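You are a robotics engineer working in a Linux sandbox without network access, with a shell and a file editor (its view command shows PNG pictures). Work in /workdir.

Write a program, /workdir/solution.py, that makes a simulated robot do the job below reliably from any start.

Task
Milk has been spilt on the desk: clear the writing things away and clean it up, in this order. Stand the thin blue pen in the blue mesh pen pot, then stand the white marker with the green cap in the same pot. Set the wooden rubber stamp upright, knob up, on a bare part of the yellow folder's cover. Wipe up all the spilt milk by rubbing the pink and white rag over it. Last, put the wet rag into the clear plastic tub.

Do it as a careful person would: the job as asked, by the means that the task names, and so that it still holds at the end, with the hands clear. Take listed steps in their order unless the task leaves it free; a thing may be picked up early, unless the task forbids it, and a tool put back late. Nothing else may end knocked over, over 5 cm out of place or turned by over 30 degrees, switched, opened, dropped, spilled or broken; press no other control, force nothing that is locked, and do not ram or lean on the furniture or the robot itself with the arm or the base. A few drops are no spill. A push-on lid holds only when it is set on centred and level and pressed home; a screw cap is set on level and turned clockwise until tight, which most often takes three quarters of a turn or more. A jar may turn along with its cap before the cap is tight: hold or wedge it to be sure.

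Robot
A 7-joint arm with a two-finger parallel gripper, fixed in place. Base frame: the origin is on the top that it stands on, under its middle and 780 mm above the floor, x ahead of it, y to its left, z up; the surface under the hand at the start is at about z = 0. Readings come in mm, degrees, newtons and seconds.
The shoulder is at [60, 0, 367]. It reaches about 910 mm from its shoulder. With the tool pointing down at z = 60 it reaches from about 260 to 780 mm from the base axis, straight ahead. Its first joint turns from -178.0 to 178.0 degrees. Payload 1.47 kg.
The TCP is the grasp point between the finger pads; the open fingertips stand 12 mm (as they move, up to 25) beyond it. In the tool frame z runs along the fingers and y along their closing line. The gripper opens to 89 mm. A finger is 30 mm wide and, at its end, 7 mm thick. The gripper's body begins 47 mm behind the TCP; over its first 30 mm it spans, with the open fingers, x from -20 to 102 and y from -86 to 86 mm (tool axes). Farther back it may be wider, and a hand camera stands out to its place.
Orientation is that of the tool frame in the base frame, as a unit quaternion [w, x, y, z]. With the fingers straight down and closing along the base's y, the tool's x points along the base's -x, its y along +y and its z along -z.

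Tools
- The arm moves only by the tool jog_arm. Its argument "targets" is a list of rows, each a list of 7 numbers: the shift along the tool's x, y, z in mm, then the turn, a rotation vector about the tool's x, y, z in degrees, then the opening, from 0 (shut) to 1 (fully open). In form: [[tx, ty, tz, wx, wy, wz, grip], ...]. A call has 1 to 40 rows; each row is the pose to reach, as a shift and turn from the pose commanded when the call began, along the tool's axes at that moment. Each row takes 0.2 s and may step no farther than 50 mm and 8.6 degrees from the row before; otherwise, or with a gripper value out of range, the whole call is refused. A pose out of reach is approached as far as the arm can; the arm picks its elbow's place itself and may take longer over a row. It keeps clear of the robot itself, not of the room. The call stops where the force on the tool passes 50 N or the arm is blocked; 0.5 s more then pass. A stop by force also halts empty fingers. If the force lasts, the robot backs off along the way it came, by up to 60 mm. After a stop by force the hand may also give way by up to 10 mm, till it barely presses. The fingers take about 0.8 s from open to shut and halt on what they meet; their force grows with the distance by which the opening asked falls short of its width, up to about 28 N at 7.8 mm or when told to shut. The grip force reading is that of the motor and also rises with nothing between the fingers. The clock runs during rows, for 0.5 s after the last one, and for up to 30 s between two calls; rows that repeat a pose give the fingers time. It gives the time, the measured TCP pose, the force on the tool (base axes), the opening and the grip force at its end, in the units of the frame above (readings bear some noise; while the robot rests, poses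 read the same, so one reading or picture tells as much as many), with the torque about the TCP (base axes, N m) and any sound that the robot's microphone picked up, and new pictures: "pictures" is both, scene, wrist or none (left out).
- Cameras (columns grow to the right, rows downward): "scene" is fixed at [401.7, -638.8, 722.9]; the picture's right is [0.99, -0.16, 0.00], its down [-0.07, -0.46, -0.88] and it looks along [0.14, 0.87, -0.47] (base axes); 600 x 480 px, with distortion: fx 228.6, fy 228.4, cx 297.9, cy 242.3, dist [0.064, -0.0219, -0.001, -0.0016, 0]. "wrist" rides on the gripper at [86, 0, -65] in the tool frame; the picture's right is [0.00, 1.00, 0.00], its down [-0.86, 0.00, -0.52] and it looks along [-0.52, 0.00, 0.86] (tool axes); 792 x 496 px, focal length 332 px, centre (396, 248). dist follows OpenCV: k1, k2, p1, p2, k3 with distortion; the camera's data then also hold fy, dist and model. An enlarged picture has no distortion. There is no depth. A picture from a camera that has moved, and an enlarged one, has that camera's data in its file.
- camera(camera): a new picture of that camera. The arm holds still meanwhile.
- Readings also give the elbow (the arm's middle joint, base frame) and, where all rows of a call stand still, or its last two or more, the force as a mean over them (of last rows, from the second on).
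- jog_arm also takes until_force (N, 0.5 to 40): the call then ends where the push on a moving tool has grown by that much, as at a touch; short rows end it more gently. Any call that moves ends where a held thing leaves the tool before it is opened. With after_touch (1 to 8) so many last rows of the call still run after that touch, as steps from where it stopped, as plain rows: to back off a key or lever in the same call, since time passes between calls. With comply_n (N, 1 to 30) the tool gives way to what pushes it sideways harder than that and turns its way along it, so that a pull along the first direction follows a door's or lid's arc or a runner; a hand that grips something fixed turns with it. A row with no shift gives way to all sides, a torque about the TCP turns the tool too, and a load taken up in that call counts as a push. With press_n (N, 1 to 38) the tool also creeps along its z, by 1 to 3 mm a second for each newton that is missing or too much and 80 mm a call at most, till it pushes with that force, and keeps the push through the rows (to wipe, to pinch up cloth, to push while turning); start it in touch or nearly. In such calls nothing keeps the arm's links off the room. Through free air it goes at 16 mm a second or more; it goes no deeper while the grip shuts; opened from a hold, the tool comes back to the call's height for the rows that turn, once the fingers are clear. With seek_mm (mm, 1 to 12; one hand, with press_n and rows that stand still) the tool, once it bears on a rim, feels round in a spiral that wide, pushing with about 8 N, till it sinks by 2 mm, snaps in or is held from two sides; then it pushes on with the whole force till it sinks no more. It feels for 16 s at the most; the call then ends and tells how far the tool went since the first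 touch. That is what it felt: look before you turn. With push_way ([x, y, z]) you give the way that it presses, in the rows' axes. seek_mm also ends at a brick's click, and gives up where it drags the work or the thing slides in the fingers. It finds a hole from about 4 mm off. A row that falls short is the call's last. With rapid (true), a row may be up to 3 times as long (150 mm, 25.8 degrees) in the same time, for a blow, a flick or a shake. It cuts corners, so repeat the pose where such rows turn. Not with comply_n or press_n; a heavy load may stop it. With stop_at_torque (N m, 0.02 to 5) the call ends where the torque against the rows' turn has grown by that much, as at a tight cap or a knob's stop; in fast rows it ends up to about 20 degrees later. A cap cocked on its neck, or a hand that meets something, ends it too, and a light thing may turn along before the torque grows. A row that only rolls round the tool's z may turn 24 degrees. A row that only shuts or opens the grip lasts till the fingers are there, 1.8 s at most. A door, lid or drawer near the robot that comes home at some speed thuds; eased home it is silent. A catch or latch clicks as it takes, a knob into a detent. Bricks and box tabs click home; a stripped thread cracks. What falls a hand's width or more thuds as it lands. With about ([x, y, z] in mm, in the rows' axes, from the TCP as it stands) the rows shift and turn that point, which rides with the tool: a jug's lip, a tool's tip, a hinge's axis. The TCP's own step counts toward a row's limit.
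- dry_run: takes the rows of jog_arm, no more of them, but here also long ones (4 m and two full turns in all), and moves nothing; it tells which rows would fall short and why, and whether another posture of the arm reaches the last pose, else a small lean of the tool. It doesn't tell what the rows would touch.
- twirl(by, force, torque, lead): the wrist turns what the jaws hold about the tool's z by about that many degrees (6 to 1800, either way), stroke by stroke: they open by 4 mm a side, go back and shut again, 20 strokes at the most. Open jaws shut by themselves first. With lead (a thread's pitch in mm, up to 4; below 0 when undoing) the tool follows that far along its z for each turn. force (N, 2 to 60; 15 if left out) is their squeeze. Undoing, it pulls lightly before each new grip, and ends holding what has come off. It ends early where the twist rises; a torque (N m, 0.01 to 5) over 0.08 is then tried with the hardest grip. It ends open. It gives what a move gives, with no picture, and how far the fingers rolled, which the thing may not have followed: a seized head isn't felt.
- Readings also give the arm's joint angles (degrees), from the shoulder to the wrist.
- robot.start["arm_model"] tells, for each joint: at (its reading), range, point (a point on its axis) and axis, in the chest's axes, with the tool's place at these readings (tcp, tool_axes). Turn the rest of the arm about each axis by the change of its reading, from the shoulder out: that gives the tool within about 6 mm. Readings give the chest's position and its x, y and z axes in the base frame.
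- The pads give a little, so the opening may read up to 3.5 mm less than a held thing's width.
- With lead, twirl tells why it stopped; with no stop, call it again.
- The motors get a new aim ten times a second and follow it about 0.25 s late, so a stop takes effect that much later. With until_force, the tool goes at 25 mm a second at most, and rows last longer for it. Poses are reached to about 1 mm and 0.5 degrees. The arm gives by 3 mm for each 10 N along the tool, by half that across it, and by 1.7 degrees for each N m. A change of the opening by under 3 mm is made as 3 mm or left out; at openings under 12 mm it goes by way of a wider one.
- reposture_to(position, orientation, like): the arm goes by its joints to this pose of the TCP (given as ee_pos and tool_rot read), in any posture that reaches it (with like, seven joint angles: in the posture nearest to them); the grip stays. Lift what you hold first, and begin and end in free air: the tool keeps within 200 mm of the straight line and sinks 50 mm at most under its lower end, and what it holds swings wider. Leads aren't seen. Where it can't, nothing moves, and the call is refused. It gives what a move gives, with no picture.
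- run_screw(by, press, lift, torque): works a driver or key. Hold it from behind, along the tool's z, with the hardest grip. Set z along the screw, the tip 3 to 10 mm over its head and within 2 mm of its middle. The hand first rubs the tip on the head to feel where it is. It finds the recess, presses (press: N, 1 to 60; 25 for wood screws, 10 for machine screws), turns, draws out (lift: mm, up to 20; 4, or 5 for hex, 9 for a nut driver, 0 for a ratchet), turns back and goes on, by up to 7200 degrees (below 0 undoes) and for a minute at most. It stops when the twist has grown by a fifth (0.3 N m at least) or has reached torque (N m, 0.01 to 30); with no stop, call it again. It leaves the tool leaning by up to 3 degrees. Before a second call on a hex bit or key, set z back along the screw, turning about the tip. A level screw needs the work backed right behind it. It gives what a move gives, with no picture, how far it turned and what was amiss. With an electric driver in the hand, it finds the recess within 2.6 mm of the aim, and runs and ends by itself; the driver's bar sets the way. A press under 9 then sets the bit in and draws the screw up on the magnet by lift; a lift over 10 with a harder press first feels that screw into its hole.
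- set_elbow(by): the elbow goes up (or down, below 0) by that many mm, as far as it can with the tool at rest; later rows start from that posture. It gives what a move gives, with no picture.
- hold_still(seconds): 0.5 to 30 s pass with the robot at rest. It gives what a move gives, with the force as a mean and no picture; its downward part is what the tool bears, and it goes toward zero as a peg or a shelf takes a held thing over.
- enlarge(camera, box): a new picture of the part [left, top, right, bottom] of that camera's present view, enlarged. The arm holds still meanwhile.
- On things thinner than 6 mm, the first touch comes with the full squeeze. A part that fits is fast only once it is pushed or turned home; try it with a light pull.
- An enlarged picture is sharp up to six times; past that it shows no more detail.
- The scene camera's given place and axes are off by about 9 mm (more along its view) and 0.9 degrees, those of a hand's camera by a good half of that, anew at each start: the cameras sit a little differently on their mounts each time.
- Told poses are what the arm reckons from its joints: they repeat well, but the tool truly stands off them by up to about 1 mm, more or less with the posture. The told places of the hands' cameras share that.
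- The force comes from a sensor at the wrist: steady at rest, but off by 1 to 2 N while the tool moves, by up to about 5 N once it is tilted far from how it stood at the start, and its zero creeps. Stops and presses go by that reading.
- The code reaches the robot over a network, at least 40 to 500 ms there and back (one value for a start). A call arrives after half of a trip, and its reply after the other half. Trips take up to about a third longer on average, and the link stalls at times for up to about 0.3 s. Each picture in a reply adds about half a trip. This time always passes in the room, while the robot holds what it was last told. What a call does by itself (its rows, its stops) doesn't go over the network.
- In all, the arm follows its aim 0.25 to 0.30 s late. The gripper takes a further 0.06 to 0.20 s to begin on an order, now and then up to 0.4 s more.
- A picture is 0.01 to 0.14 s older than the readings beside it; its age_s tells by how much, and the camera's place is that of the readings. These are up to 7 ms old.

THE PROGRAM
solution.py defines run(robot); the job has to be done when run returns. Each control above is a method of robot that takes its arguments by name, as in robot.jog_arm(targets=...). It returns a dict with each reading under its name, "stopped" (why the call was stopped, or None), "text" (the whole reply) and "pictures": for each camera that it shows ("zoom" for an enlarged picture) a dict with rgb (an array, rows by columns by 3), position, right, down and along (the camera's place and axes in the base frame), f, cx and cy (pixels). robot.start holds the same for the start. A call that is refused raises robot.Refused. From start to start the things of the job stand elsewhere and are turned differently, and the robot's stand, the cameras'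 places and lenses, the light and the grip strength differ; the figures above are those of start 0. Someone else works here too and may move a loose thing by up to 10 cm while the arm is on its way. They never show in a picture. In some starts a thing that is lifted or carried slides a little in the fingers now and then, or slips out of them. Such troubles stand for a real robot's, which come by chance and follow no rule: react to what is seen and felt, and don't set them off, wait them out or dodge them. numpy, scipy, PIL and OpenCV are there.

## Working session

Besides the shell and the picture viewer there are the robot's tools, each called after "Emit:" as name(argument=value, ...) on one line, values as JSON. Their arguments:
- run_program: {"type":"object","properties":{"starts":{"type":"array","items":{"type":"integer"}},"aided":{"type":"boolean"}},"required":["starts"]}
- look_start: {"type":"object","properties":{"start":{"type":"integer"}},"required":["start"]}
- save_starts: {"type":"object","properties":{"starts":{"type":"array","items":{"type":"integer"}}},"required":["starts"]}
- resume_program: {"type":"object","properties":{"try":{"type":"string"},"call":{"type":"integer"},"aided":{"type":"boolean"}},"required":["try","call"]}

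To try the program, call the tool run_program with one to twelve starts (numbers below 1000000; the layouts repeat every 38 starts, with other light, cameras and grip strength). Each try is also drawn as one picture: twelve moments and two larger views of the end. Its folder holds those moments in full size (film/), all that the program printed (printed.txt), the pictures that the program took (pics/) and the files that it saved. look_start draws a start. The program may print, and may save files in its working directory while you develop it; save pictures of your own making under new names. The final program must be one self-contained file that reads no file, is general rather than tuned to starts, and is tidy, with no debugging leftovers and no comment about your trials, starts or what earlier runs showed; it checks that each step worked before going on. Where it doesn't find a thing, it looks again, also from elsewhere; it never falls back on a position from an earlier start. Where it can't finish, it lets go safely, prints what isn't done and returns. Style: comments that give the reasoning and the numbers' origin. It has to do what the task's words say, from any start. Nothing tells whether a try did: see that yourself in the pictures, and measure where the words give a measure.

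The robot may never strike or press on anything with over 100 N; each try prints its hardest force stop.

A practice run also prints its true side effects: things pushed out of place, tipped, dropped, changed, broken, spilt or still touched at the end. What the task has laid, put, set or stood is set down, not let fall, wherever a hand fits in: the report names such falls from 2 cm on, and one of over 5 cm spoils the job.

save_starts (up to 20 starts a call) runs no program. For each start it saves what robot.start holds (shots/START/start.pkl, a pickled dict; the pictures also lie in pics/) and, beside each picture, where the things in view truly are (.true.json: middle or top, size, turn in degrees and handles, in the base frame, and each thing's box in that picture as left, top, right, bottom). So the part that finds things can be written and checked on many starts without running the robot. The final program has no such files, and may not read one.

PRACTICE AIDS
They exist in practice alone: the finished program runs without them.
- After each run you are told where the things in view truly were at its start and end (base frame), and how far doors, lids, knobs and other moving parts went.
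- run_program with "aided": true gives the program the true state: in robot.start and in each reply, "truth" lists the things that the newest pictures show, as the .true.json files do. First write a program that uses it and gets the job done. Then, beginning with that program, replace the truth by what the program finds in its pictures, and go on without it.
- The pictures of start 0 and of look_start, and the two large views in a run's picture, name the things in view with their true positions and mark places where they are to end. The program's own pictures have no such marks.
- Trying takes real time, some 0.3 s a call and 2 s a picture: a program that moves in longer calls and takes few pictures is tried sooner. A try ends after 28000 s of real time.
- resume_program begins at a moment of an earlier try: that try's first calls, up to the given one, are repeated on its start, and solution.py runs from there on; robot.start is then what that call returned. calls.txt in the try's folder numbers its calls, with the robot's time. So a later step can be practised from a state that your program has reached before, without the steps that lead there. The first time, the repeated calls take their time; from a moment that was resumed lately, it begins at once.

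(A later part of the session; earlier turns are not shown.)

Emit:
run_program(starts=[228,234,237,239,241,242,263,240], aided=true)

```text
start 228: the program ran to its end; ended at 478 s after 328 calls; force stops 0; side effects: none; picture: runs/021_start228/film.png
truly, at the start (base frame, mm): pen middle [765.0, -99.0, 5.0], turned -153.0 degrees; pen pot middle [550.0, -91.0, 49.0], turned -139.0 degrees; marker pen middle [677.0, 70.0, 9.0], turned 126.0 degrees; rubber stamp middle [406.0, -73.0, 39.0], turned -75.0 degrees; yellow folder middle [603.0, 370.0, 25.0], turned 6.0 degrees; pink rag middle [867.0, 219.0, 8.0], its own corners [[801.0, 137.0, 1.0], [923.0, 185.0, 1.0], [942.0, 296.0, 5.0], [790.0, 297.0, 1.0]], 46% lying open; clear tub middle [505.0, 77.0, 30.0], turned -17.0 degrees
truly, at the end (base frame, mm): pen middle [529.0, -106.0, 73.0], turned -145.0 degrees; pen pot middle [550.0, -91.0, 49.0], turned -139.0 degrees; marker pen middle [548.0, -101.0, 68.0], turned -94.0 degrees; rubber stamp middle [709.0, 311.0, 61.0], turned 6.0 degrees; yellow folder middle [603.0, 370.0, 25.0], turned 6.0 degrees; pink rag middle [488.0, 64.0, 20.0], its own corners [[487.0, 38.0, 16.0], [496.0, 41.0, 5.0], [512.0, 100.0, 5.0], [472.0, 51.0, 5.0]], 16% lying open; clear tub middle [505.0, 77.0, 30.0], turned -17.0 degrees; near power lead middle [296.0, 236.0, 6.0]; near lead plug middle [317.0, 259.0, 20.0], turned 125.0 degrees; crumpled plastic bag middle [312.0, 246.0, 4.0], its own corners [[209.0, 159.0, 7.0], [398.0, 169.0, 0.0], [416.0, 330.0, 1.0], [216.0, 328.0, 0.0]], 80% lying open; near lead connector middle [282.0, 304.0, 9.0], turned -84.0 degrees; small bubble wrap scrap middle [255.0, 315.0, 18.0], its own corners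 [[240.0, 261.0, 10.0], [308.0, 296.0, 29.0], [269.0, 368.0, 7.0], [202.0, 331.0, 3.0]], 95% lying open; near video lead plug middle [369.0, 337.0, 8.0], turned -98.0 degrees; video lead middle [496.0, 307.0, 4.0]; far lead connector middle [401.0, 349.0, 9.0], turned -92.0 degrees; top paper sheet middle [536.0, 339.0, 26.0], its own corners [[449.0, 224.0, 14.0], [644.0, 244.0, 16.0], [622.0, 454.0, 37.0], [427.0, 433.0, 35.0]], 100% lying open
truly, parts that move: computer power button slides from 0 (shut) to 2 (open) mm: -0 at the start, -0 to -0 on the way, -0 at the end; lower blue folder cover turns from 0 (shut) to 178 (open) degrees: -0 at the start, -0 to -0 on the way, -0 at the end; upper blue folder cover turns from 0 (shut) to 178 (open) degrees: -0 at the start, -0 to -0 on the way, -0 at the end; yellow folder cover turns from 0 (shut) to 178 (open) degrees: -0 at the start, -0 to -0 on the way, -0 at the end; left key slides from 0 (shut) to 3 (open) mm: -0 at the start, -0 to -0 on the way, -0 at the end; down key slides from 0 (shut) to 3 (open) mm: -0 at the start, -0 to -0 on the way, -0 at the end; right monitor screen turns from 0 (shut) to 16 (open) degrees: -0 at the start, -0 to -0 on the way, -0 at the end; right key slides from 0 (shut) to 3 (open) mm: -0 at the start, -0 to -0 on the way, -0 at the end
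Trying again: the marker is no longer where it was
Trying again: the marker doesn't touch down where it should
The job is done.

start 234: the program ran to its end; ended at 393 s after 259 calls; force stops 0; side effects: none; picture: runs/021_start234/film.png
truly, at the start (base frame, mm): pen middle [576.0, -79.0, 5.0], turned 37.0 degrees; pen pot middle [445.0, -74.0, 49.0], turned -86.0 degrees; marker pen middle [587.0, 120.0, 9.0], turned -135.0 degrees; rubber stamp middle [256.0, -46.0, 39.0], turned -20.0 degrees; yellow folder middle [553.0, 370.0, 25.0], turned 6.0 degrees; pink rag middle [817.0, 219.0, 8.0], its own corners [[751.0, 137.0, 1.0], [873.0, 185.0, 1.0], [892.0, 296.0, 5.0], [740.0, 297.0, 1.0]], 46% lying open; clear tub middle [450.0, 70.0, 30.0], turned 0.0 degrees
truly, at the end (base frame, mm): pen middle [444.0, -56.0, 69.0], turned -77.0 degrees; pen pot middle [445.0, -74.0, 49.0], turned -86.0 degrees; marker pen middle [453.0, -70.0, 66.0], turned -102.0 degrees; rubber stamp middle [668.0, 321.0, 62.0], turned -136.0 degrees; yellow folder middle [553.0, 370.0, 25.0], turned 6.0 degrees; pink rag middle [462.0, 58.0, 21.0], its own corners [[472.0, 27.0, 6.0], [470.0, 52.0, 5.0], [436.0, 43.0, 5.0], [432.0, 46.0, 5.0]], 13% lying open; clear tub middle [450.0, 70.0, 30.0], turned 0.0 degrees; near power lead middle [246.0, 236.0, 6.0]; near lead plug middle [267.0, 259.0, 20.0], turned 125.0 degrees; crumpled plastic bag middle [262.0, 246.0, 4.0], its own corners [[159.0, 159.0, 7.0], [348.0, 169.0, 0.0], [366.0, 330.0, 1.0], [166.0, 328.0, 0.0]], 80% lying open; video lead middle [446.0, 307.0, 4.0]; near lead connector middle [232.0, 304.0, 9.0], turned -84.0 degrees; near video lead plug middle [319.0, 337.0,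 8.0], turned -98.0 degrees; top paper sheet middle [486.0, 339.0, 26.0], its own corners [[399.0, 224.0, 14.0], [594.0, 244.0, 16.0], [572.0, 454.0, 37.0], [377.0, 433.0, 36.0]], 100% lying open; bottom paper sheet middle [487.0, 338.0, 25.0], its own corners [[396.0, 226.0, 14.0], [592.0, 239.0, 15.0], [578.0, 450.0, 36.0], [382.0, 436.0, 35.0]], 100% lying open; middle paper sheet middle [485.0, 340.0, 26.0], its own corners [[402.0, 222.0, 14.0], [596.0, 248.0, 17.0], [567.0, 458.0, 37.0], [373.0, 431.0, 35.0]], 100% lying open
truly, parts that move: computer power button slides from 0 (shut) to 2 (open) mm: -0 at the start, -0 to -0 on the way, -0 at the end; lower blue folder cover turns from 0 (shut) to 178 (open) degrees: -0 at the start, -0 to -0 on the way, -0 at the end; upper blue folder cover turns from 0 (shut) to 178 (open) degrees: -0 at the start, -0 to -0 on the way, -0 at the end; yellow folder cover turns from 0 (shut) to 178 (open) degrees: -0 at the start, -0 to -0 on the way, -0 at the end; right key slides from 0 (shut) to 3 (open) mm: -0 at the start, -0 to -0 on the way, -0 at the end; del key slides from 0 (shut) to 3 (open) mm: -0 at the start, -0 to -0 on the way, -0 at the end; left key slides from 0 (shut) to 3 (open) mm: -0 at the start, -0 to -0 on the way, -0 at the end; down key slides from 0 (shut) to 3 (open) mm: -0 at the start, -0 to -0 on the way, -0 at the end
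The job is done.

start 237: the program ran to its end; ended at 413 s after 280 calls; force stops 0; side effects: none; picture: runs/021_start237/film.png
truly, at the start (base frame, mm): pen middle [594.0, -110.0, 5.0], turned 6.0 degrees; pen pot middle [641.0, -20.0, 49.0], turned -39.0 degrees; marker pen middle [664.0, 125.0, 9.0], turned 142.0 degrees; rubber stamp middle [227.0, 82.0, 39.0], turned -101.0 degrees; yellow folder middle [603.0, 370.0, 25.0], turned 6.0 degrees; pink rag middle [867.0, 219.0, 8.0], its own corners [[801.0, 137.0, 1.0], [923.0, 185.0, 1.0], [942.0, 296.0, 5.0], [790.0, 297.0, 1.0]], 46% lying open; clear tub middle [500.0, 70.0, 30.0], turned 0.0 degrees
truly, at the end (base frame, mm): pen middle [651.0, -44.0, 74.0], turned 114.0 degrees; pen pot middle [641.0, -20.0, 49.0], turned -39.0 degrees; marker pen middle [651.0, -19.0, 68.0], turned 1.0 degrees; rubber stamp middle [700.0, 320.0, 62.0], turned 26.0 degrees; yellow folder middle [603.0, 370.0, 25.0], turned 6.0 degrees; pink rag middle [487.0, 59.0, 22.0], its own corners [[505.0, 8.0, 6.0], [503.0, 52.0, 5.0], [452.0, 37.0, 5.0], [466.0, 16.0, 5.0]], 14% lying open; clear tub middle [500.0, 70.0, 30.0], turned 0.0 degrees; near power lead middle [296.0, 236.0, 6.0]; near lead plug middle [317.0, 259.0, 20.0], turned 125.0 degrees; crumpled plastic bag middle [312.0, 246.0, 4.0], its own corners [[209.0, 159.0, 7.0], [398.0, 169.0, 0.0], [416.0, 330.0, 1.0], [216.0, 328.0, 0.0]], 80% lying open; near lead connector middle [282.0, 304.0, 9.0], turned -84.0 degrees; small bubble wrap scrap middle [255.0, 315.0, 18.0], its own corners [[240.0, 261.0, 10.0], [308.0, 296.0, 29.0], [269.0, 368.0, 7.0], [202.0, 331.0, 3.0]], 95% lying open; near video lead plug middle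 [369.0, 337.0, 8.0], turned -98.0 degrees; video lead middle [496.0, 307.0, 4.0]; far lead connector middle [401.0, 349.0, 9.0], turned -92.0 degrees; top paper sheet middle [535.0, 339.0, 26.0], its own corners [[449.0, 224.0, 14.0], [644.0, 244.0, 16.0], [622.0, 454.0, 37.0], [427.0, 433.0, 35.0]], 100% lying open
truly, parts that move: computer power button slides from 0 (shut) to 2 (open) mm: -0 at the start, -0 to -0 on the way, -0 at the end; lower blue folder cover turns from 0 (shut) to 178 (open) degrees: -0 at the start, -0 to -0 on the way, -0 at the end; upper blue folder cover turns from 0 (shut) to 178 (open) degrees: -0 at the start, -0 to -0 on the way, -0 at the end; yellow folder cover turns from 0 (shut) to 178 (open) degrees: -0 at the start, -0 to -0 on the way, -0 at the end; left key slides from 0 (shut) to 3 (open) mm: -0 at the start, -0 to -0 on the way, -0 at the end; down key slides from 0 (shut) to 3 (open) mm: -0 at the start, -0 to -0 on the way, -0 at the end; right monitor screen turns from 0 (shut) to 16 (open) degrees: -0 at the start, -0 to -0 on the way, -0 at the end; right ctrl key slides from 0 (shut) to 3 (open) mm: 0 at the start, 0 to 0 on the way, 0 at the end
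The job is done.

start 239: the program ran to its end; ended at 504 s after 290 calls; force stops 0; side effects: none; picture: runs/021_start239/film.png
truly, at the start (base frame, mm): pen middle [664.0, -119.0, 5.0], turned -8.0 degrees; pen pot middle [523.0, -95.0, 49.0], turned -176.0 degrees; marker pen middle [626.0, 48.0, 9.0], turned -32.0 degrees; rubber stamp middle [205.0, 108.0, 39.0], turned -23.0 degrees; yellow folder middle [553.0, 370.0, 25.0], turned 6.0 degrees; pink rag middle [817.0, 219.0, 8.0], its own corners [[751.0, 137.0, 1.0], [873.0, 185.0, 1.0], [892.0, 296.0, 5.0], [740.0, 297.0, 1.0]], 46% lying open; clear tub middle [364.0, -45.0, 30.0], turned 156.0 degrees
truly, at the end (base frame, mm): pen middle [552.0, -60.0, 72.0], turned 115.0 degrees; pen pot middle [547.0, -37.0, 49.0], turned -175.0 degrees; marker pen middle [540.0, -41.0, 66.0], turned -103.0 degrees; rubber stamp middle [667.0, 314.0, 62.0], turned -138.0 degrees; yellow folder middle [553.0, 370.0, 25.0], turned 6.0 degrees; pink rag middle [367.0, -52.0, 21.0], its own corners [[396.0, -90.0, 13.0], [411.0, -56.0, 5.0], [384.0, -43.0, 5.0], [328.0, -87.0, 5.0]], 18% lying open; clear tub middle [364.0, -45.0, 30.0], turned 156.0 degrees; near lead plug middle [267.0, 259.0, 20.0], turned 125.0 degrees; near power lead middle [246.0, 236.0, 6.0]; crumpled plastic bag middle [262.0, 246.0, 4.0], its own corners [[159.0, 159.0, 7.0], [348.0, 169.0, 0.0], [366.0, 330.0, 1.0], [166.0, 328.0, 0.0]], 80% lying open; video lead middle [446.0, 307.0, 4.0]; near lead connector middle [232.0, 304.0, 9.0], turned -84.0 degrees; near video lead plug middle [319.0, 337.0, 8.0], turned -98.0 degrees; top paper sheet middle [485.0, 339.0, 26.0], its own corners [[399.0,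 224.0, 14.0], [594.0, 244.0, 16.0], [572.0, 454.0, 37.0], [377.0, 433.0, 36.0]], 100% lying open; bottom paper sheet middle [487.0, 338.0, 25.0], its own corners [[396.0, 226.0, 14.0], [592.0, 239.0, 15.0], [578.0, 449.0, 36.0], [382.0, 436.0, 35.0]], 100% lying open; middle paper sheet middle [484.0, 340.0, 26.0], its own corners [[402.0, 222.0, 14.0], [596.0, 249.0, 17.0], [567.0, 458.0, 37.0], [373.0, 431.0, 35.0]], 100% lying open
truly, parts that move: computer power button slides from 0 (shut) to 2 (open) mm: -0 at the start, -0 to -0 on the way, -0 at the end; lower blue folder cover turns from 0 (shut) to 178 (open) degrees: -0 at the start, -0 to -0 on the way, -0 at the end; upper blue folder cover turns from 0 (shut) to 178 (open) degrees: -0 at the start, -0 to -0 on the way, -0 at the end; yellow folder cover turns from 0 (shut) to 178 (open) degrees: -0 at the start, -0 to -0 on the way, -0 at the end; left key slides from 0 (shut) to 3 (open) mm: -0 at the start, -0 to -0 on the way, -0 at the end; down key slides from 0 (shut) to 3 (open) mm: -0 at the start, -0 to -0 on the way, -0 at the end; right monitor screen turns from 0 (shut) to 16 (open) degrees: -0 at the start, -0 to -0 on the way, -0 at the end; right ctrl key slides from 0 (shut) to 3 (open) mm: 0 at the start, 0 to 0 on the way, 0 at the end
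Trying again: the tub is no longer where it was
The job is done.

start 241: the program ran to its end; ended at 516 s after 289 calls; force stops 0; side effects: none; picture: runs/021_start241/film.png
truly, at the start (base frame, mm): pen middle [759.0, -83.0, 5.0], turned 62.0 degrees; pen pot middle [605.0, 15.0, 49.0], turned 17.0 degrees; marker pen middle [591.0, 130.0, 9.0], turned 27.0 degrees; rubber stamp middle [240.0, -99.0, 39.0], turned 160.0 degrees; yellow folder middle [603.0, 370.0, 25.0], turned 6.0 degrees; pink rag middle [867.0, 219.0, 8.0], its own corners [[801.0, 137.0, 1.0], [923.0, 185.0, 1.0], [942.0, 296.0, 5.0], [790.0, 297.0, 1.0]], 46% lying open; clear tub middle [398.0, 71.0, 30.0], turned 103.0 degrees; near power lead middle [296.0, 236.0, 6.0]; near lead plug middle [317.0, 259.0, 20.0], turned 125.0 degrees; crumpled plastic bag middle [312.0, 246.0, 4.0], its own corners [[209.0, 159.0, 7.0], [398.0, 169.0, 0.0], [416.0, 330.0, 1.0], [216.0, 328.0, 0.0]], 80% lying open; near lead connector middle [282.0, 304.0, 9.0], turned -84.0 degrees; small bubble wrap scrap middle [255.0, 315.0, 18.0], its own corners [[240.0, 261.0, 10.0], [308.0, 296.0, 29.0], [269.0, 368.0, 7.0], [202.0, 331.0, 3.0]], 95% lying open; near video lead plug middle [369.0, 337.0, 8.0], turned -98.0 degrees; far lead connector middle [401.0, 349.0, 9.0], turned -92.0 degrees
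truly, at the end (base frame, mm): pen middle [611.0, 10.0, 62.0], turned 177.0 degrees; pen pot middle [605.0, 15.0, 49.0], turned 17.0 degrees; marker pen middle [596.0, 19.0, 66.0], turned -145.0 degrees; rubber stamp middle [722.0, 321.0, 62.0], turned -58.0 degrees; yellow folder middle [603.0, 370.0, 25.0], turned 6.0 degrees; pink rag middle [387.0, 63.0, 20.0], its own corners [[361.0, 61.0, 7.0], [368.0, 56.0, 5.0], [413.0, 69.0, 5.0], [376.0, 88.0, 6.0]], 15% lying open; clear tub middle [398.0, 71.0, 30.0], turned 103.0 degrees; near power lead middle [296.0, 236.0, 6.0]; near lead plug middle [317.0, 259.0, 20.0], turned 125.0 degrees; crumpled plastic bag middle [312.0, 246.0, 4.0], its own corners [[209.0, 159.0, 7.0], [398.0, 169.0, 0.0], [416.0, 330.0, 1.0], [216.0, 328.0, 0.0]], 80% lying open; near lead connector middle [282.0, 304.0, 9.0], turned -84.0 degrees; small bubble wrap scrap middle [255.0, 315.0, 18.0], its own corners [[240.0, 261.0, 10.0], [308.0, 296.0, 29.0], [269.0, 368.0, 7.0], [202.0, 331.0, 3.0]], 95% lying open; near video lead plug middle [369.0, 337.0, 8.0], turned -98.0 degrees; video lead middle [496.0, 307.0, 4.0]; far lead connector middle [401.0, 349.0, 9.0], turned -92.0 degrees; top paper sheet middle [536.0, 339.0, 26.0], its own corners [[449.0, 224.0, 14.0], [644.0, 244.0, 16.0], [622.0, 454.0, 37.0], [427.0, 433.0, 36.0]], 100% lying open
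truly, parts that move: computer power button slides from 0 (shut) to 2 (open) mm: -0 at the start, -0 to -0 on the way, -0 at the end; lower blue folder cover turns from 0 (shut) to 178 (open) degrees: -0 at the start, -0 to -0 on the way, -0 at the end; upper blue folder cover turns from 0 (shut) to 178 (open) degrees: -0 at the start, -0 to -0 on the way, -0 at the end; yellow folder cover turns from 0 (shut) to 178 (open) degrees: -0 at the start, -0 to -0 on the way, -0 at the end; left key slides from 0 (shut) to 3 (open) mm: -0 at the start, -0 to -0 on the way, -0 at the end; down key slides from 0 (shut) to 3 (open) mm: -0 at the start, -0 to -0 on the way, -0 at the end; right monitor screen turns from 0 (shut) to 16 (open) degrees: -0 at the start, -0 to -0 on the way, -0 at the end; enter key slides from 0 (shut) to 3 (open) mm: -0 at the start, -0 to -0 on the way, -0 at the end
Trying again: the pen isn't seen where it belongs
Trying again: there is no way to carry the rag
The job is done.

start 242: the program ran to its end; ended at 413 s after 272 calls; force stops 0; side effects: none; picture: runs/021_start242/film.png
truly, at the start (base frame, mm): pen middle [759.0, -103.0, 5.0], turned 13.0 degrees; pen pot middle [583.0, -53.0, 49.0], turned 30.0 degrees; marker pen middle [638.0, 123.0, 9.0], turned -145.0 degrees; rubber stamp middle [333.0, 17.0, 39.0], turned -107.0 degrees; yellow folder middle [603.0, 370.0, 25.0], turned 6.0 degrees; pink rag middle [867.0, 219.0, 8.0], its own corners [[801.0, 137.0, 1.0], [923.0, 185.0, 1.0], [942.0, 296.0, 5.0], [790.0, 297.0, 1.0]], 46% lying open; clear tub middle [451.0, 29.0, 30.0], turned -177.0 degrees
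truly, at the end (base frame, mm): pen middle [573.0, -71.0, 70.0], turned 63.0 degrees; pen pot middle [583.0, -53.0, 49.0], turned 30.0 degrees; marker pen middle [586.0, -59.0, 66.0], turned -101.0 degrees; rubber stamp middle [710.0, 323.0, 62.0], turned -116.0 degrees; yellow folder middle [603.0, 370.0, 25.0], turned 6.0 degrees; pink rag middle [444.0, 36.0, 21.0], its own corners [[410.0, 47.0, 5.0], [420.0, 25.0, 8.0], [444.0, 38.0, 5.0], [476.0, 66.0, 5.0]], 17% lying open; clear tub middle [451.0, 29.0, 30.0], turned -177.0 degrees; near power lead middle [296.0, 236.0, 6.0]; near lead plug middle [317.0, 259.0, 20.0], turned 125.0 degrees; crumpled plastic bag middle [312.0, 246.0, 4.0], its own corners [[209.0, 159.0, 7.0], [398.0, 169.0, 0.0], [416.0, 330.0, 1.0], [216.0, 328.0, 0.0]], 80% lying open; near lead connector middle [282.0, 304.0, 9.0], turned -84.0 degrees; small bubble wrap scrap middle [255.0, 315.0, 18.0], its own corners [[240.0, 261.0, 10.0], [308.0, 296.0, 29.0], [269.0, 368.0, 7.0], [202.0, 331.0, 3.0]], 95% lying open; near video lead plug middle [369.0, 337.0, 8.0], turned -98.0 degrees; video lead middle [496.0, 307.0, 4.0]; far lead connector middle [401.0, 349.0, 9.0], turned -92.0 degrees; top paper sheet middle [535.0, 339.0, 26.0], its own corners [[449.0, 224.0, 14.0], [644.0, 244.0, 16.0], [622.0, 454.0, 37.0], [427.0, 433.0, 36.0]], 100% lying open
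truly, parts that move: computer power button slides from 0 (shut) to 2 (open) mm: -0 at the start, -0 to -0 on the way, -0 at the end; lower blue folder cover turns from 0 (shut) to 178 (open) degrees: -0 at the start, -0 to -0 on the way, -0 at the end; upper blue folder cover turns from 0 (shut) to 178 (open) degrees: -0 at the start, -0 to -0 on the way, -0 at the end; yellow folder cover turns from 0 (shut) to 178 (open) degrees: -0 at the start, -0 to -0 on the way, -0 at the end; left key slides from 0 (shut) to 3 (open) mm: -0 at the start, -0 to -0 on the way, -0 at the end; down key slides from 0 (shut) to 3 (open) mm: -0 at the start, -0 to -0 on the way, -0 at the end; right monitor screen turns from 0 (shut) to 16 (open) degrees: -0 at the start, -0 to -0 on the way, -0 at the end; right ctrl key slides from 0 (shut) to 3 (open) mm: 0 at the start, 0 to 0 on the way, 0 at the end
The job is done.

start 263: the program ran to its end; ended at 501 s after 295 calls; force stops 0; side effects: none; picture: runs/021_start263/film.png
truly, at the start (base frame, mm): pen middle [697.0, -78.0, 5.0], turned 130.0 degrees; pen pot middle [416.0, -83.0, 49.0], turned 53.0 degrees; marker pen middle [574.0, 94.0, 9.0], turned -44.0 degrees; rubber stamp middle [157.0, -10.0, 39.0], turned 82.0 degrees; yellow folder middle [553.0, 370.0, 25.0], turned 6.0 degrees; pink rag middle [817.0, 219.0, 8.0], its own corners [[751.0, 137.0, 1.0], [873.0, 185.0, 1.0], [892.0, 296.0, 5.0], [740.0, 297.0, 1.0]], 46% lying open; clear tub middle [450.0, 70.0, 30.0], turned 0.0 degrees; computer case middle [275.0, 544.0, 145.0], turned -5.0 degrees; far lead plug middle [325.0, 429.0, 20.0], turned 150.0 degrees; far lead connector middle [351.0, 349.0, 9.0], turned -92.0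 degrees; far power lead middle [304.0, 420.0, 6.0]; near video lead plug middle [319.0, 337.0, 8.0], turned -98.0 degrees; small bubble wrap scrap middle [205.0, 315.0, 18.0], its own corners [[190.0, 261.0, 10.0], [258.0, 296.0, 29.0], [219.0, 368.0, 7.0], [152.0, 331.0, 3.0]], 95% lying open; near lead connector middle [232.0, 304.0, 9.0], turned -84.0 degrees; middle paper sheet middle [485.0, 340.0, 26.0], its own corners [[402.0, 222.0, 14.0], [596.0, 248.0, 17.0], [567.0, 458.0, 37.0], [373.0, 431.0, 35.0]], 100% lying open; top paper sheet middle [485.0, 339.0, 26.0], its own corners [[399.0, 224.0, 14.0], [594.0, 244.0, 16.0], [572.0, 454.0, 37.0], [377.0, 433.0, 35.0]], 100% lying open
truly, at the end (base frame, mm): pen middle [421.0, -85.0, 62.0], turned 164.0 degrees; pen pot middle [416.0, -83.0, 49.0], turned 53.0 degrees; marker pen middle [403.0, -100.0, 72.0], turned -92.0 degrees; rubber stamp middle [681.0, 316.0, 62.0], turned -119.0 degrees; yellow folder middle [553.0, 370.0, 25.0], turned 6.0 degrees; pink rag middle [444.0, 52.0, 24.0], its own corners [[460.0, 18.0, 5.0], [473.0, 47.0, 5.0], [422.0, 71.0, 5.0], [403.0, 26.0, 5.0]], 13% lying open; clear tub middle [450.0, 70.0, 30.0], turned 0.0 degrees; near power lead middle [246.0, 236.0, 6.0]; near lead plug middle [267.0, 259.0, 20.0], turned 125.0 degrees; crumpled plastic bag middle [262.0, 246.0, 4.0], its own corners [[159.0, 159.0, 7.0], [348.0, 169.0, 0.0], [366.0, 330.0, 1.0], [166.0, 328.0, 0.0]], 80% lying open; video lead middle [446.0, 307.0, 4.0]; near lead connector middle [232.0, 304.0, 9.0], turned -84.0 degrees; near video lead plug middle [319.0, 337.0, 8.0], turned -98.0 degrees; top paper sheet middle [486.0, 339.0, 26.0], its own corners [[399.0, 224.0, 14.0], [594.0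, 244.0, 16.0], [572.0, 454.0, 37.0], [377.0, 433.0, 36.0]], 100% lying open; bottom paper sheet middle [487.0, 338.0, 25.0], its own corners [[396.0, 226.0, 14.0], [592.0, 239.0, 15.0], [578.0, 449.0, 36.0], [382.0, 436.0, 35.0]], 100% lying open; middle paper sheet middle [485.0, 340.0, 26.0], its own corners [[402.0, 222.0, 14.0], [596.0, 248.0, 17.0], [567.0, 457.0, 37.0], [373.0, 431.0, 35.0]], 100% lying open
truly, parts that move: computer power button slides from 0 (shut) to 2 (open) mm: -0 at the start, -0 to -0 on the way, -0 at the end; lower blue folder cover turns from 0 (shut) to 178 (open) degrees: -0 at the start, -0 to -0 on the way, -0 at the end; upper blue folder cover turns from 0 (shut) to 178 (open) degrees: -0 at the start, -0 to -0 on the way, -0 at the end; yellow folder cover turns from 0 (shut) to 178 (open) degrees: -0 at the start, -0 to -0 on the way, -0 at the end; number pad zero key slides from 0 (shut) to 3 (open) mm: -0 at the start, -0 to -0 on the way, -0 at the end; left key slides from 0 (shut) to 3 (open) mm: -0 at the start, -0 to -0 on the way, -0 at the end; down key slides from 0 (shut) to 3 (open) mm: -0 at the start, -0 to -0 on the way, -0 at the end; right monitor screen turns from 0 (shut) to 16 (open) degrees: -0 at the start, -0 to -0 on the way, -0 at the end
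Trying again: the marker isn't in the fingers
The job is done.

start 240: the program ran to its end; ended at 961 s after 621 calls; force stops 0; side effects: none; picture: runs/021_start240/film.png
truly, at the start (base frame, mm): pen middle [843.0, -79.0, 5.0], turned 14.0 degrees; pen pot middle [679.0, 15.0, 49.0], turned -65.0 degrees; marker pen middle [656.0, 133.0, 9.0], turned -150.0 degrees; rubber stamp middle [376.0, 13.0, 39.0], turned 99.0 degrees; yellow folder middle [603.0, 370.0, 25.0], turned 6.0 degrees; pink rag middle [867.0, 219.0, 8.0], its own corners [[801.0, 137.0, 1.0], [923.0, 185.0, 1.0], [942.0, 296.0, 5.0], [790.0, 297.0, 1.0]], 46% lying open; clear tub middle [500.0, 70.0, 30.0], turned 0.0 degrees; near power lead middle [296.0, 236.0, 6.0]; video lead middle [496.0, 307.0, 4.0]; crumpled plastic bag middle [312.0, 246.0, 4.0], its own corners [[209.0, 159.0, 7.0], [398.0, 169.0, 0.0], [416.0, 330.0, 1.0], [216.0, 328.0, 0.0]], 80% lying open; near lead plug middle [317.0, 259.0, 20.0], turned 125.0 degrees
truly, at the end (base frame, mm): pen middle [679.0, -2.0, 68.0], turned 101.0 degrees; pen pot middle [679.0, 15.0, 49.0], turned -65.0 degrees; marker pen middle [669.0, 12.0, 65.0], turned -109.0 degrees; rubber stamp middle [699.0, 312.0, 61.0], turned 111.0 degrees; yellow folder middle [603.0, 370.0, 25.0], turned 6.0 degrees; pink rag middle [484.0, 66.0, 22.0], its own corners [[481.0, 32.0, 5.0], [495.0, 33.0, 5.0], [485.0, 80.0, 5.0], [485.0, 28.0, 5.0]], 13% lying open; clear tub middle [500.0, 70.0, 30.0], turned 0.0 degrees; near power lead middle [296.0, 236.0, 6.0]; crumpled plastic bag middle [312.0, 246.0, 4.0], its own corners [[209.0, 159.0, 7.0], [398.0, 169.0, 0.0], [416.0, 330.0, 1.0], [216.0, 328.0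, 0.0]], 80% lying open; near lead plug middle [317.0, 259.0, 20.0], turned 125.0 degrees; video lead middle [496.0, 307.0, 4.0]; bottom paper sheet middle [537.0, 338.0, 25.0], its own corners [[446.0, 226.0, 14.0], [642.0, 239.0, 15.0], [628.0, 449.0, 36.0], [432.0, 436.0, 35.0]], 100% lying open; top paper sheet middle [535.0, 339.0, 26.0], its own corners [[449.0, 224.0, 14.0], [644.0, 244.0, 16.0], [622.0, 454.0, 37.0], [427.0, 433.0, 35.0]], 100% lying open; middle paper sheet middle [534.0, 340.0, 26.0], its own corners [[452.0, 222.0, 14.0], [646.0, 249.0, 17.0], [617.0, 458.0, 37.0], [423.0, 431.0, 35.0]], 100% lying open; lower blue folder cover middle [612.0, 324.0, 16.0], turned to -0.0 degrees (shut 0.0, open 178.0); lower blue folder middle [612.0, 323.0, 14.0], turned 4.0 degrees
truly, parts that move: computer power button slides from 0 (shut) to 2 (open) mm: -0 at the start, -0 to -0 on the way, -0 at the end; lower blue folder cover turns from 0 (shut) to 178 (open) degrees: -0 at the start, -0 to -0 on the way, -0 at the end; upper blue folder cover turns from 0 (shut) to 178 (open) degrees: -0 at the start, -0 to -0 on the way, -0 at the end; yellow folder cover turns from 0 (shut) to 178 (open) degrees: -0 at the start, -0 to -0 on the way, -0 at the end; down key slides from 0 (shut) to 3 (open) mm: -0 at the start, -0 to -0 on the way, -0 at the end; right key slides from 0 (shut) to 3 (open) mm: -0 at the start, -0 to -0 on the way, -0 at the end; left key slides from 0 (shut) to 3 (open) mm: -0 at the start, -0 to -0 on the way, -0 at the end; right monitor screen turns from 0 (shut) to 16 (open) degrees: -0 at the start, -0 to -0 on the way, -0 at the end
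Trying again: there is no place to bring the rag down
Trying again: there is no place to bring the rag down
Trying again: there is no place to bring the rag down
Trying again: there is no place to bring the rag down
Trying again: there is no place to bring the rag down
Trying again: there is no place to bring the rag down
Trying again: there is no place to bring the rag down
Trying again: there is no place to bring the rag down
Not done: wipe up the milk; put the rag into the tub
```

```bash
cd /workdir; cat src/p6_plan.py; cat dev/x_log.py | head -160
```

```text
# ----------------------------------------------------------------------------------
# Candidate poses. Each function gives tool poses with their costs; the arm's reach is
# weighed afterwards. Called again after a fresh look, it lists them in the same order.
# ----------------------------------------------------------------------------------

Candidates = namedtuple("Candidates", "poses cost")
Plan = namedtuple("Plan", "cost index pose joints")
HOVER = 55.0      # the hand comes down to a grip from this far above it
WIPING_ROOM = 11.0      # kept between other things and the wiping arm,
BUNCH = 22.0            # or the bunched rag of this radius round the tips


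def plans(candidates, rise, solids, near, swing=170):
    """The candidates that the arm can come straight down to from `rise` above, best first."""
    stations = [shifted(candidates.poses, rise * UP), candidates.poses]
    return [Plan(cost, index, pick(candidates.poses, index), joints)
            for cost, index, joints in rank(candidates.cost, stations, solids, near, swing)]


def with_clearance(poses, cost, solids, opening, wanted=14.0):
    """Adds the cost of the hand's clearance, for the poses that aren't ruled out already."""
    cost, open_ = cost.astype(float), np.isfinite(cost)
    cost[open_] += tightness(hand_gap(solids, pick(poses, open_), opening), wanted)
    return Candidates(poses, cost)


def leaning(azimuth, tilt):
    """Directions that lean from straight down toward the azimuth."""
    tilt = np.radians(tilt)[:, None]
    return np.sin(tilt) * heading(azimuth) - np.cos(tilt) * UP


def viewpoints(eyes, target, tops):
    """Tool poses that put the camera at the eyes, on the target, with the picture's top as given."""
    aim = unit(target - eyes)
    rot = frame(aim, np.cross(aim, tops)) @ frame(CAMERA_AIM, np.array([0, 1.0, 0])).T
    return Pose(eyes - rot @ CAMERA_PLACE, rot)


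def grips(scene, thing, opening):
    """Grips across a thing's axis, with the fingers slanting toward the end that is to go down."""
    pose, ground = scene.poses[thing], scene.ground(thing)
    axis = pose.rot[:, 2]
    hold, slant, roll, flip = combinations(range(len(thing.holds)), thing.slants,
                                           np.arange(0.0, 360, 5), [1, -1])
    place, cost = np.array(thing.holds, float)[hold].T
    point, down = pose.pos + np.outer(place, axis), -np.outer(np.sign(place), axis)
    across = turn(axis, roll) @ unit(np.cross(UP, axis) + [0, 1e-3, 0])
    inward = np.cross(across, down)
    angle = np.radians(slant)[:, None]
    rot = frame(np.cos(angle) * down + np.sin(angle) * inward, flip[:, None] * across)

    # A thin thing is taken with the pads' lower corners, a thick one with their middles.
    shut = 2 * thing.radius
    on_pad = np.outer(-np.clip(rot[:, 2, 0] / 0.4, -1, 1), [max(15 - thing.radius, 0), 0, 0]) \
        + [0, 0, fingertip(shut) - min(12, 1.6 * thing.radius)]
    pos = point - apply(rot, on_pad)
    sunk = ground - pos[:, 2] + np.maximum(tip_drop(rot, opening), tip_drop(rot, shut))
    pos -= inward * (np.maximum(sunk, 0) / np.maximum(-inward[:, 2], 0.2))[:, None]
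    # How far the pads reach past the axis: with too little, the thing is squeezed out.
    corners = pos[:, None] + tip_corners(shut) @ rot.mT
    bite = dot(corners - point[:, None], inward[:, None]).max((1, 2))

    cost = cost + ((slant - thing.best_slant) / 25) ** 2 + tightness(bite, 4.6, 1.2)
    cost[(rot[:, 2, 2] > -0.3) | (np.abs(across[:, 2]) > 0.45)] = np.inf
    beneath = [FOLDER] if ground > 6 else []
    return with_clearance(Pose(pos, rot), cost, scene.solids(thing, *beneath), opening)


def put_downs(scene, thing, grip, goals, cost, rise, opening):
    """Tool poses that lower a held thing straight down to the goals without touching anything."""
    solids = scene.solids(thing, FOLDER)
    clearance = np.min([gap_at(solids, shifted(goals, share * rise * UP), thing.spheres)
                        for share in (0, 0.2, 0.4, 0.6, 0.8)], 0)
    poses = compose(goals, invert(grip))
    cost = np.where(poses.rot[:, 2, 2] < 0.1, cost + tightness(clearance, 16, -3), np.inf)
    return with_clearance(poses, cost, scene.solids(thing), opening)


def into_pot(scene, stick, grip, opening):
    """The stick's free end goes to the pot's floor; it leans a little toward where it may rest."""
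    offsets = np.vstack([[0, 0, 0], 11 * circle(8), 21 * circle(12)])
    foot, azimuth, tilt, spin = combinations(range(len(offsets)), np.arange(0.0, 360, 45),
                                             [5.0, 12.0, 19.0], np.arange(0.0, 360, 20))
    upward = -leaning(azimuth + 180, tilt)
    free_end = math.copysign(1, grip.rot[:, 2] @ (grip.pos - [0, 0, fingertip(0)]))
    goals = Pose(scene.poses[POT].pos + offsets[foot] + POT.floor * UP + stick.half * upward,
                 frame(-free_end * upward, heading(spin)))
    # Leaning on the near rim, it leaves room for the next; its head should not overhang the spill.
    to_milk = unit(scene.chart.points[scene.milk].mean(0) - scene.poses[POT].pos)
    cost = 0.08 * np.abs(11 - dot(offsets[foot], heading(azimuth))[:, 0]) \
        + 0.7 * np.maximum(heading(azimuth) @ to_milk, 0)
    return put_downs(scene, stick, grip, goals, cost, stick.rise, opening)


def aside(scene, thing, grip, opening):
    """A thing lies or stands on the freest part of the desk, with both fingers equally low."""
    spots, room = scene.free_spots(scene.milk)
    spots = spots[np.argsort(-room)[:24:4]]
    if thing is STAMP:
        goals = spread(spots, yaws(30))
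    else:
        lying = yaws(30)[:, None] @ turn([0, 1, 0], 90.0) @ yaws(15)
        goals = spread(spots + thing.radius * UP, lying.reshape(-1, 3, 3))
    tools = goals.rot @ grip.rot.T
    cost = 10 * np.abs(tools[:, 2, 1]) + 3 * (1 + tools[:, 2, 2])
    return put_downs(scene, thing, grip, goals, cost, thing.rise, opening)


def onto_cover(scene, stamp, grip, opening):
    """The stamp stands square on the sloping cover, well within the bare part at any turn.

    The low end is preferred: it rests on the desk, while the high end rests on the keyboard.
    """
    spots = scene.on_cover(scene.chart.points[::5, ::5].reshape(-1, 3))
    margin = scene.bare_room(spots) - length(stamp.half[:2])
    spots, margin = spots[margin > 8], margin[margin > 8]
    goals = spread(spots, scene.poses[FOLDER].rot @ yaws(20))
    cost = np.repeat(tightness(margin, 28) + 0.3 * (spots[:, 2] - spots[:, 2].min()), 18)
    return put_downs(scene, stamp, grip, goals, cost, stamp.rise, opening)


def upright_hands(toward, tilts):
    """Orientations with a level closing line, leaning any way; and a cost for leaning much."""
    azimuth, tilt, flip = combinations(toward + np.arange(0.0, 360, 20), tilts, [1, -1])
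    return frame(leaning(azimuth, tilt), flip[:, None] * heading(azimuth + 90)), (tilt / 35) ** 2


def at_tips(points, rots):
    """Tool poses whose shut fingertips are at the points, the lowest corner at their height."""
    pos = points - fingertip(0) * level(rots[..., 2])
    return Pose(pos + tip_drop(rots, 0.0)[..., None] * UP, np.broadcast_to(rots, pos.shape + (3,)))


def pinches(scene, opening):
    """Pinches near the rag's middle, so that it hangs short. The tips stay 2 mm off the desk."""
    middle = scene.chart.points[scene.rag].mean(0)
    spots = middle + np.vstack([[0, 0, 0], 15 * circle(6), 30 * circle(8)])
    rots, tilting = upright_hands(bearing(middle), [5.0, 20.0, 30.0, 40.0, 50.0])
    spot, rot = combinations(range(len(spots)), range(len(rots)))
    depth = lookup(scene.chart.depth(scene.rag).astype(np.float32), scene.chart.cell(spots))
    cost = (length(spots - middle)[spot] / 18) ** 2 + tightness(depth, 25, 8)[spot] + tilting[rot]
    return with_clearance(at_tips(spots[spot] + 2 * UP, rots[rot]), cost, scene.solids(), opening)


def zigzag(points, angle):
    """Strokes at the angle that cover the points. They lie 22 mm apart: a finger is 30 wide."""
    axes = turn(UP, angle)
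    along, across = (points @ axes)[:, :2].T
    path = []
    for number, y in enumerate(np.linspace(across.min() + 5, across.max() - 5,
                                           2 + int(np.ptp(across) / 22))):
        xs = along[np.abs(across - y) < 11]
        if len(xs):
            stroke = np.linspace(xs.min(), xs.max(), 2 + int(np.ptp(xs) / 22))[::(-1) ** number]
            path += [(x, y, 0) for x in stroke]
    return np.array(path) @ axes.T


class Sweep:
    """A way to hold the hand for wiping an area, chosen to reach as much of it as can be.

    The fingers point away from a pivot 380 mm behind their tips, like a broom. So they lean
    outward only where the reach asks for it, and the low wrist hardly moves past the pot.
    """

    def __init__(self, scene, area, near):
        self.scene, self.points = scene, scene.chart.points[area]
        # The hub, from which all strokes are checked, is a roomy spot near the area's middle.
        spots, room = scene.free_spots(None)
        self.hub = spots[np.argmin(length(spots - self.points.mean(0)) + 4 * np.maximum(55 - room, 0))]
        azimuth, tilt, closing = combinations(np.arange(0.0, 360, 20), [6.0, 14.0, 22.0, 30.0, 38.0],
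                                              np.arange(0.0, 360, 30))
        self.pivot, self.closing = self.hub - 380 * leaning(azimuth, tilt), heading(closing)
        samples = self.points[np.random.default_rng(0).permutation(len(self.points))[:24]]
        stations = self.poses(np.vstack([self.hub, samples])[:, None])
        crowding = tightness(hand_gap(scene.solids(), stations, 0.0), 2 * WIPING_ROOM, WIPING_ROOM)
        cost = crowding[0] + np.minimum(crowding, 40).mean(0) + (tilt / 35) ** 2
        options = rank(cost, list(map(Pose, *stations)), scene.solids(), near, forfeit=40, shortlist=100)
        if not options:
            raise Trouble("the spill can't be reached")
        _, best, self.joints = options[0]
        self.pivot, self.closing = self.pivot[best], self.closing[best]

    def poses(self, points):
        return at_tips(points + 2 * UP, frame(points - self.pivot, self.closing))

    def safe(self, ways):
        """For ways out from the hub: whether hand and arm get to each step, and their postures."""
        solids, postures = self.scene.solids(), tracked(self.joints, ways)
        tips = ways.pos + fingertip(0) * ways.rot[..., 2]
        clearance = np.min([hand_gap(solids, ways, 0.0), link_gap(solids, postures, ways, 35),
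                            gap(solids, tips[..., None, :], BUNCH)], 0)
        return np.minimum.accumulate(clearance) >= WIPING_ROOM, postures

    def outward(self, points):
        return self.hub + (points - self.hub) * np.linspace(0, 1, 16)[:, None, None]

    def strokes(self, angle):
        """A zigzag over the area, drawn in toward the hub wherever it isn't safe."""
        ways = self.outward(zigzag(self.points, angle))
        steps = np.maximum(self.safe(self.poses(ways))[0].sum(0) - 1, 0)
        return np.vstack([self.hub, ways[steps, np.arange(len(steps))], self.hub])

    def landing(self, wet):
        """A dry spot where the rag comes down, to be rubbed into the milk and not laid on it.

        Also returns the posture over that spot.
        """
        spots, room = self.scene.free_spots(wet)
        cost = tightness(room, 75) + length(spots - self.hub) / 100
        spots = spots[np.argsort(cost)[:150]]
        glide = self.poses(self.outward(spots))
        lift = glide.pos[-1] + np.linspace(0, RAG.rise, 8)[:, None, None] * UP
        safe, postures = self.safe(Pose(np.vstack([glide.pos, lift]),
                                        np.vstack([glide.rot, glide.rot[[-1] * 8]])))
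        if not safe[-1].any():
            raise Trouble("there is no place to bring the rag down")
        return spots[safe[-1].argmax()], postures[-1, safe[-1].argmax()]


def into_tub(scene, rag, grip, opening):
    """The tips end 30 mm over the tub's floor, on the folded rag, which is widest along their x."""
    tub = scene.poses[TUB]
    rots, cost = upright_hands(bearing(tub.rot[:, 0]), [1.0, 12.0, 24.0, 36.0])
    cost = cost + 8 * (rots[:, :, 1] @ tub.rot[:, 0]) ** 2
    return with_clearance(at_tips(tub.pos + 30 * UP, rots), cost, scene.solids(), opening, 8)


def rag_aside(scene, rag, grip, opening):
    """The same over the freest part of the desk."""
    spots, room = scene.free_spots(scene.milk)
    rots, cost = upright_hands(0.0, [1.0, 12.0, 24.0, 36.0])
    return with_clearance(at_tips(spots[room.argmax()] + 30 * UP, rots), cost, scene.solids(), opening)


# ---- development add-on: logs calls, compares estimates with the truth, saves replies ----
import pickle, time, traceback
_NAMES = {PEN: ('pen', 0), MARKER: ('marker pen', 0), POT: ('pen pot', 0), TUB: ('clear tub', 90), STAMP: ('rubber stamp', 0)}
_TRUTH, _LOG, _LINES, _print = {}, [], [], print
def print(*a, **k):
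    line = ' '.join(map(str, a))
    _LINES.append(line)
    if line[:3] in ('Try', 'Not', 'The', 'Tra'):
        _print(line[:150])

np.set_printoptions(precision=1, suppress=True, linewidth=200)


class _Spy:
    def __init__(self, robot):
        self._r, self.start, self.Refused, self.n = robot, robot.start, robot.Refused, 0
        self._keep('start', {}, robot.start)

    def _keep(self, name, kw, r):
        d = dict(r)
        d['pictures'] = {k: dict(p, rgb=cv2.imencode('.png', np.asarray(p['rgb'], np.uint8))[1]) for k, p in (r.get('pictures') or {}).items() }
        _LOG.append((name, kw, d))
        for t in r.get('truth') or []:
            old = _TRUTH.get(t['name'])
            if old is not None and length(np.array(old['centre']) - t['centre']) > 4 and t['name'] in ('pen', 'pen pot', 'marker pen', 'clear tub', 'rubber stamp', 'yellow folder'):
                print(f"      TRUTH {t['name']} {old['centre']} -> {t['centre']}")
            _TRUTH[t['name']] = t

    def __getattr__(self, name):
        def call(**kw):
            try:
                r = getattr(self._r, name)(**kw)
            except self.Refused as e:
                print(f'   ? {name} REFUSED {e}')
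                _LOG.append((name, kw, str(e)))
                raise
            self.n += 1
            self._keep(name, kw, r)
            extra = {k: v for k, v in kw.items() if k not in ('targets', 'position', 'orientation', 'like', 'camera')}
            if 'ee_pos' in r and name not in ('camera', 'dry_run'):
                print(f"  {self.n:3d} t{r.get('t', 0):.0f} {name[:7]} {len(kw.get('targets', [])) or ''} {extra or ''} {np.array(r['ee_pos'])} F{np.array(r['ft_force'])} w{r['gripper_width']} {(r['stopped'] or '')[:90]} {r.get('sound') or r.get('sounds') or ''}")
            else:
                print(f"  {self.n:3d} {name} {r.get('would fall short', '')}")
            return r
        return call


def _centre(thing, pose):
    return pose.pos + {POT: 49, TUB: 30, STAMP: 39}.get(thing, 0) * pose.rot[:, 2]

_best = Scene.best_fit
def _logged_best(self, thing, views):
    t0 = time.process_time()
    best = _best(self, thing, views)
    t = _TRUTH.get(_NAMES[thing][0])
    text = ''
    if best.pose is not None:
        centre = _centre(thing, best.pose)
        text = f"at {centre} z{np.round(best.pose.rot[:, 2], 2).tolist()}" + (f" err {centre - t['centre']}" if t else '')
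    print(f"      fit {thing.name} {len(views)}v {best.score:.2f} {text} {time.process_time() - t0:.1f}s")
    return best
Scene.best_fit = _logged_best

_moved = Scene.has_moved
def _logged_moved(self, thing, close, fixed):
    out = _moved(self, thing, close, fixed)
    if out:
        text = ''
        if thing is not FOLDER:
            pose = pick(self.poses[thing], None)
            text = f"{[(round(float(score(thing, pose, [v])[0]), 2), round(float(share_in_view(thing, pose, v)[0]), 2)) for v in close + fixed]} change {[round(float(change_since(thing, pose, v, self.earlier[thing])[0]), 2) for v in fixed if self.earlier.get(thing)]}"
            t = _TRUTH.get(_NAMES[thing][0])
            text += f" err {_centre(thing, self.poses[thing]) - t['centre']}" if t else ''
        print(f"      MOVED {thing.name} {text}")
    return out
Scene.has_moved = _logged_moved

_measure = Job.measure_grip
def _logged_measure(self, views):
    before = self.grip
    _measure(self, views)
    if self.held is RAG: return
    thing, tool = self.held, self.arm.pose
    t = _TRUTH.get(_NAMES[thing][0])
    views = [v.showing_load() for v in views]
    self.scene.prepare(thing, views)
    P = pick(compose(tool, self.grip), None)
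    each = [(score(thing, P, [v]), share_in_view(thing, P, v)) for v in views]
    print(f"      grip {thing.name} {_centre(thing, self.grip)} z{np.round(self.grip.rot[:, 2], 2).tolist()} {[(round(float(a[0]), 2), round(float(b[0]), 2)) for a, b in each]}" + (f" truth {(t['centre'] - tool.pos) @ tool.rot}" if t else '') + (f' REGRIP from {_centre(thing, before)}' if before is not self.grip else ''))
Job.measure_grip = _logged_measure

_seen = Scene.milk_seen
def _logged_seen(self, views):
    out = _seen(self, views)
    print('      milk seen', len(views), 'views', [(self.chart.points[p].mean(0)[:2].round().tolist(), int(self.chart.area(p))) for p in patches(out)])
    return out
Scene.milk_seen = _logged_seen

_strokes = Sweep.strokes
def _logged_strokes(self, angle):
    out = _strokes(self, angle)
    lean = self.hub - self.pivot
    print(f"      strokes {len(out)} hub {self.hub} tilt {angle_between(lean, -UP):.0f} az {bearing(lean):.0f} closing {bearing(self.closing):.0f} joints {self.joints.round()} drawn in {length(out[1:-1] - zigzag(self.points, angle)).max():.0f}")
    return out
Sweep.strokes = _logged_strokes

_right = Eyes.set_right
def _logged_right(self, camera, views, mount, cast, agreeing):
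    print('      calibration', camera, np.round(mount, 2).tolist(), np.round(cast.astype(float), 2).tolist(), agreeing)
    _right(self, camera, views, mount, cast, agreeing)
Eyes.set_right = _logged_right

for _class, _names in ((Eyes, ['survey']), (Job, ['take', 'put', 'choose_grip', 'recover', 'pinch_rag', 'rub', 'stow_rag', 'set_aside'])):
    for _name in _names:
        def _wrap(f, _name=_name):
            def g(self, *a, **k):
                print(f"== {_name} {' '.join(getattr(x, 'name', '') for x in a)}")
                out = f(self, *a, **k)
                if _name == 'survey':
                    area = lambda m: None if m is None else f'{self.scene.chart.points[m].mean(0)} {m.sum() * 6.25:.0f}'
                    print('      milk', area(self.scene.milk), 'rag', area(self.scene.rag))
                if _name == 'choose_grip':
                    print(f"      cost {out[0].cost:.1f} opening {out[1]} tilt {angle_between(out[0].pose.rot[:, 2], -UP):.0f} joints {np.round(out[0].joints)}")
                return out
            return g
        setattr(_class, _name, _wrap(getattr(_class, _name)))

_recover = Job.recover
def _traced_recover(self):
    import sys
    if not isinstance(sys.exc_info()[1], Trouble):
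        print(traceback.format_exc())
    _recover(self)
Job.recover = _traced_recover

_run = run
def run(robot):
    t0 = time.process_time()
    try:
        _run(_Spy(robot))
    except Exception:
        print(traceback.format_exc()); _print(traceback.format_exc()[-600:])
    finally:
        print('cpu', time.process_time() - t0)
        open('log.txt', 'w').write('\n'.join(_LINES) + '\n')
        pickle.dump(_LOG, open('log.pkl', 'wb'))
```

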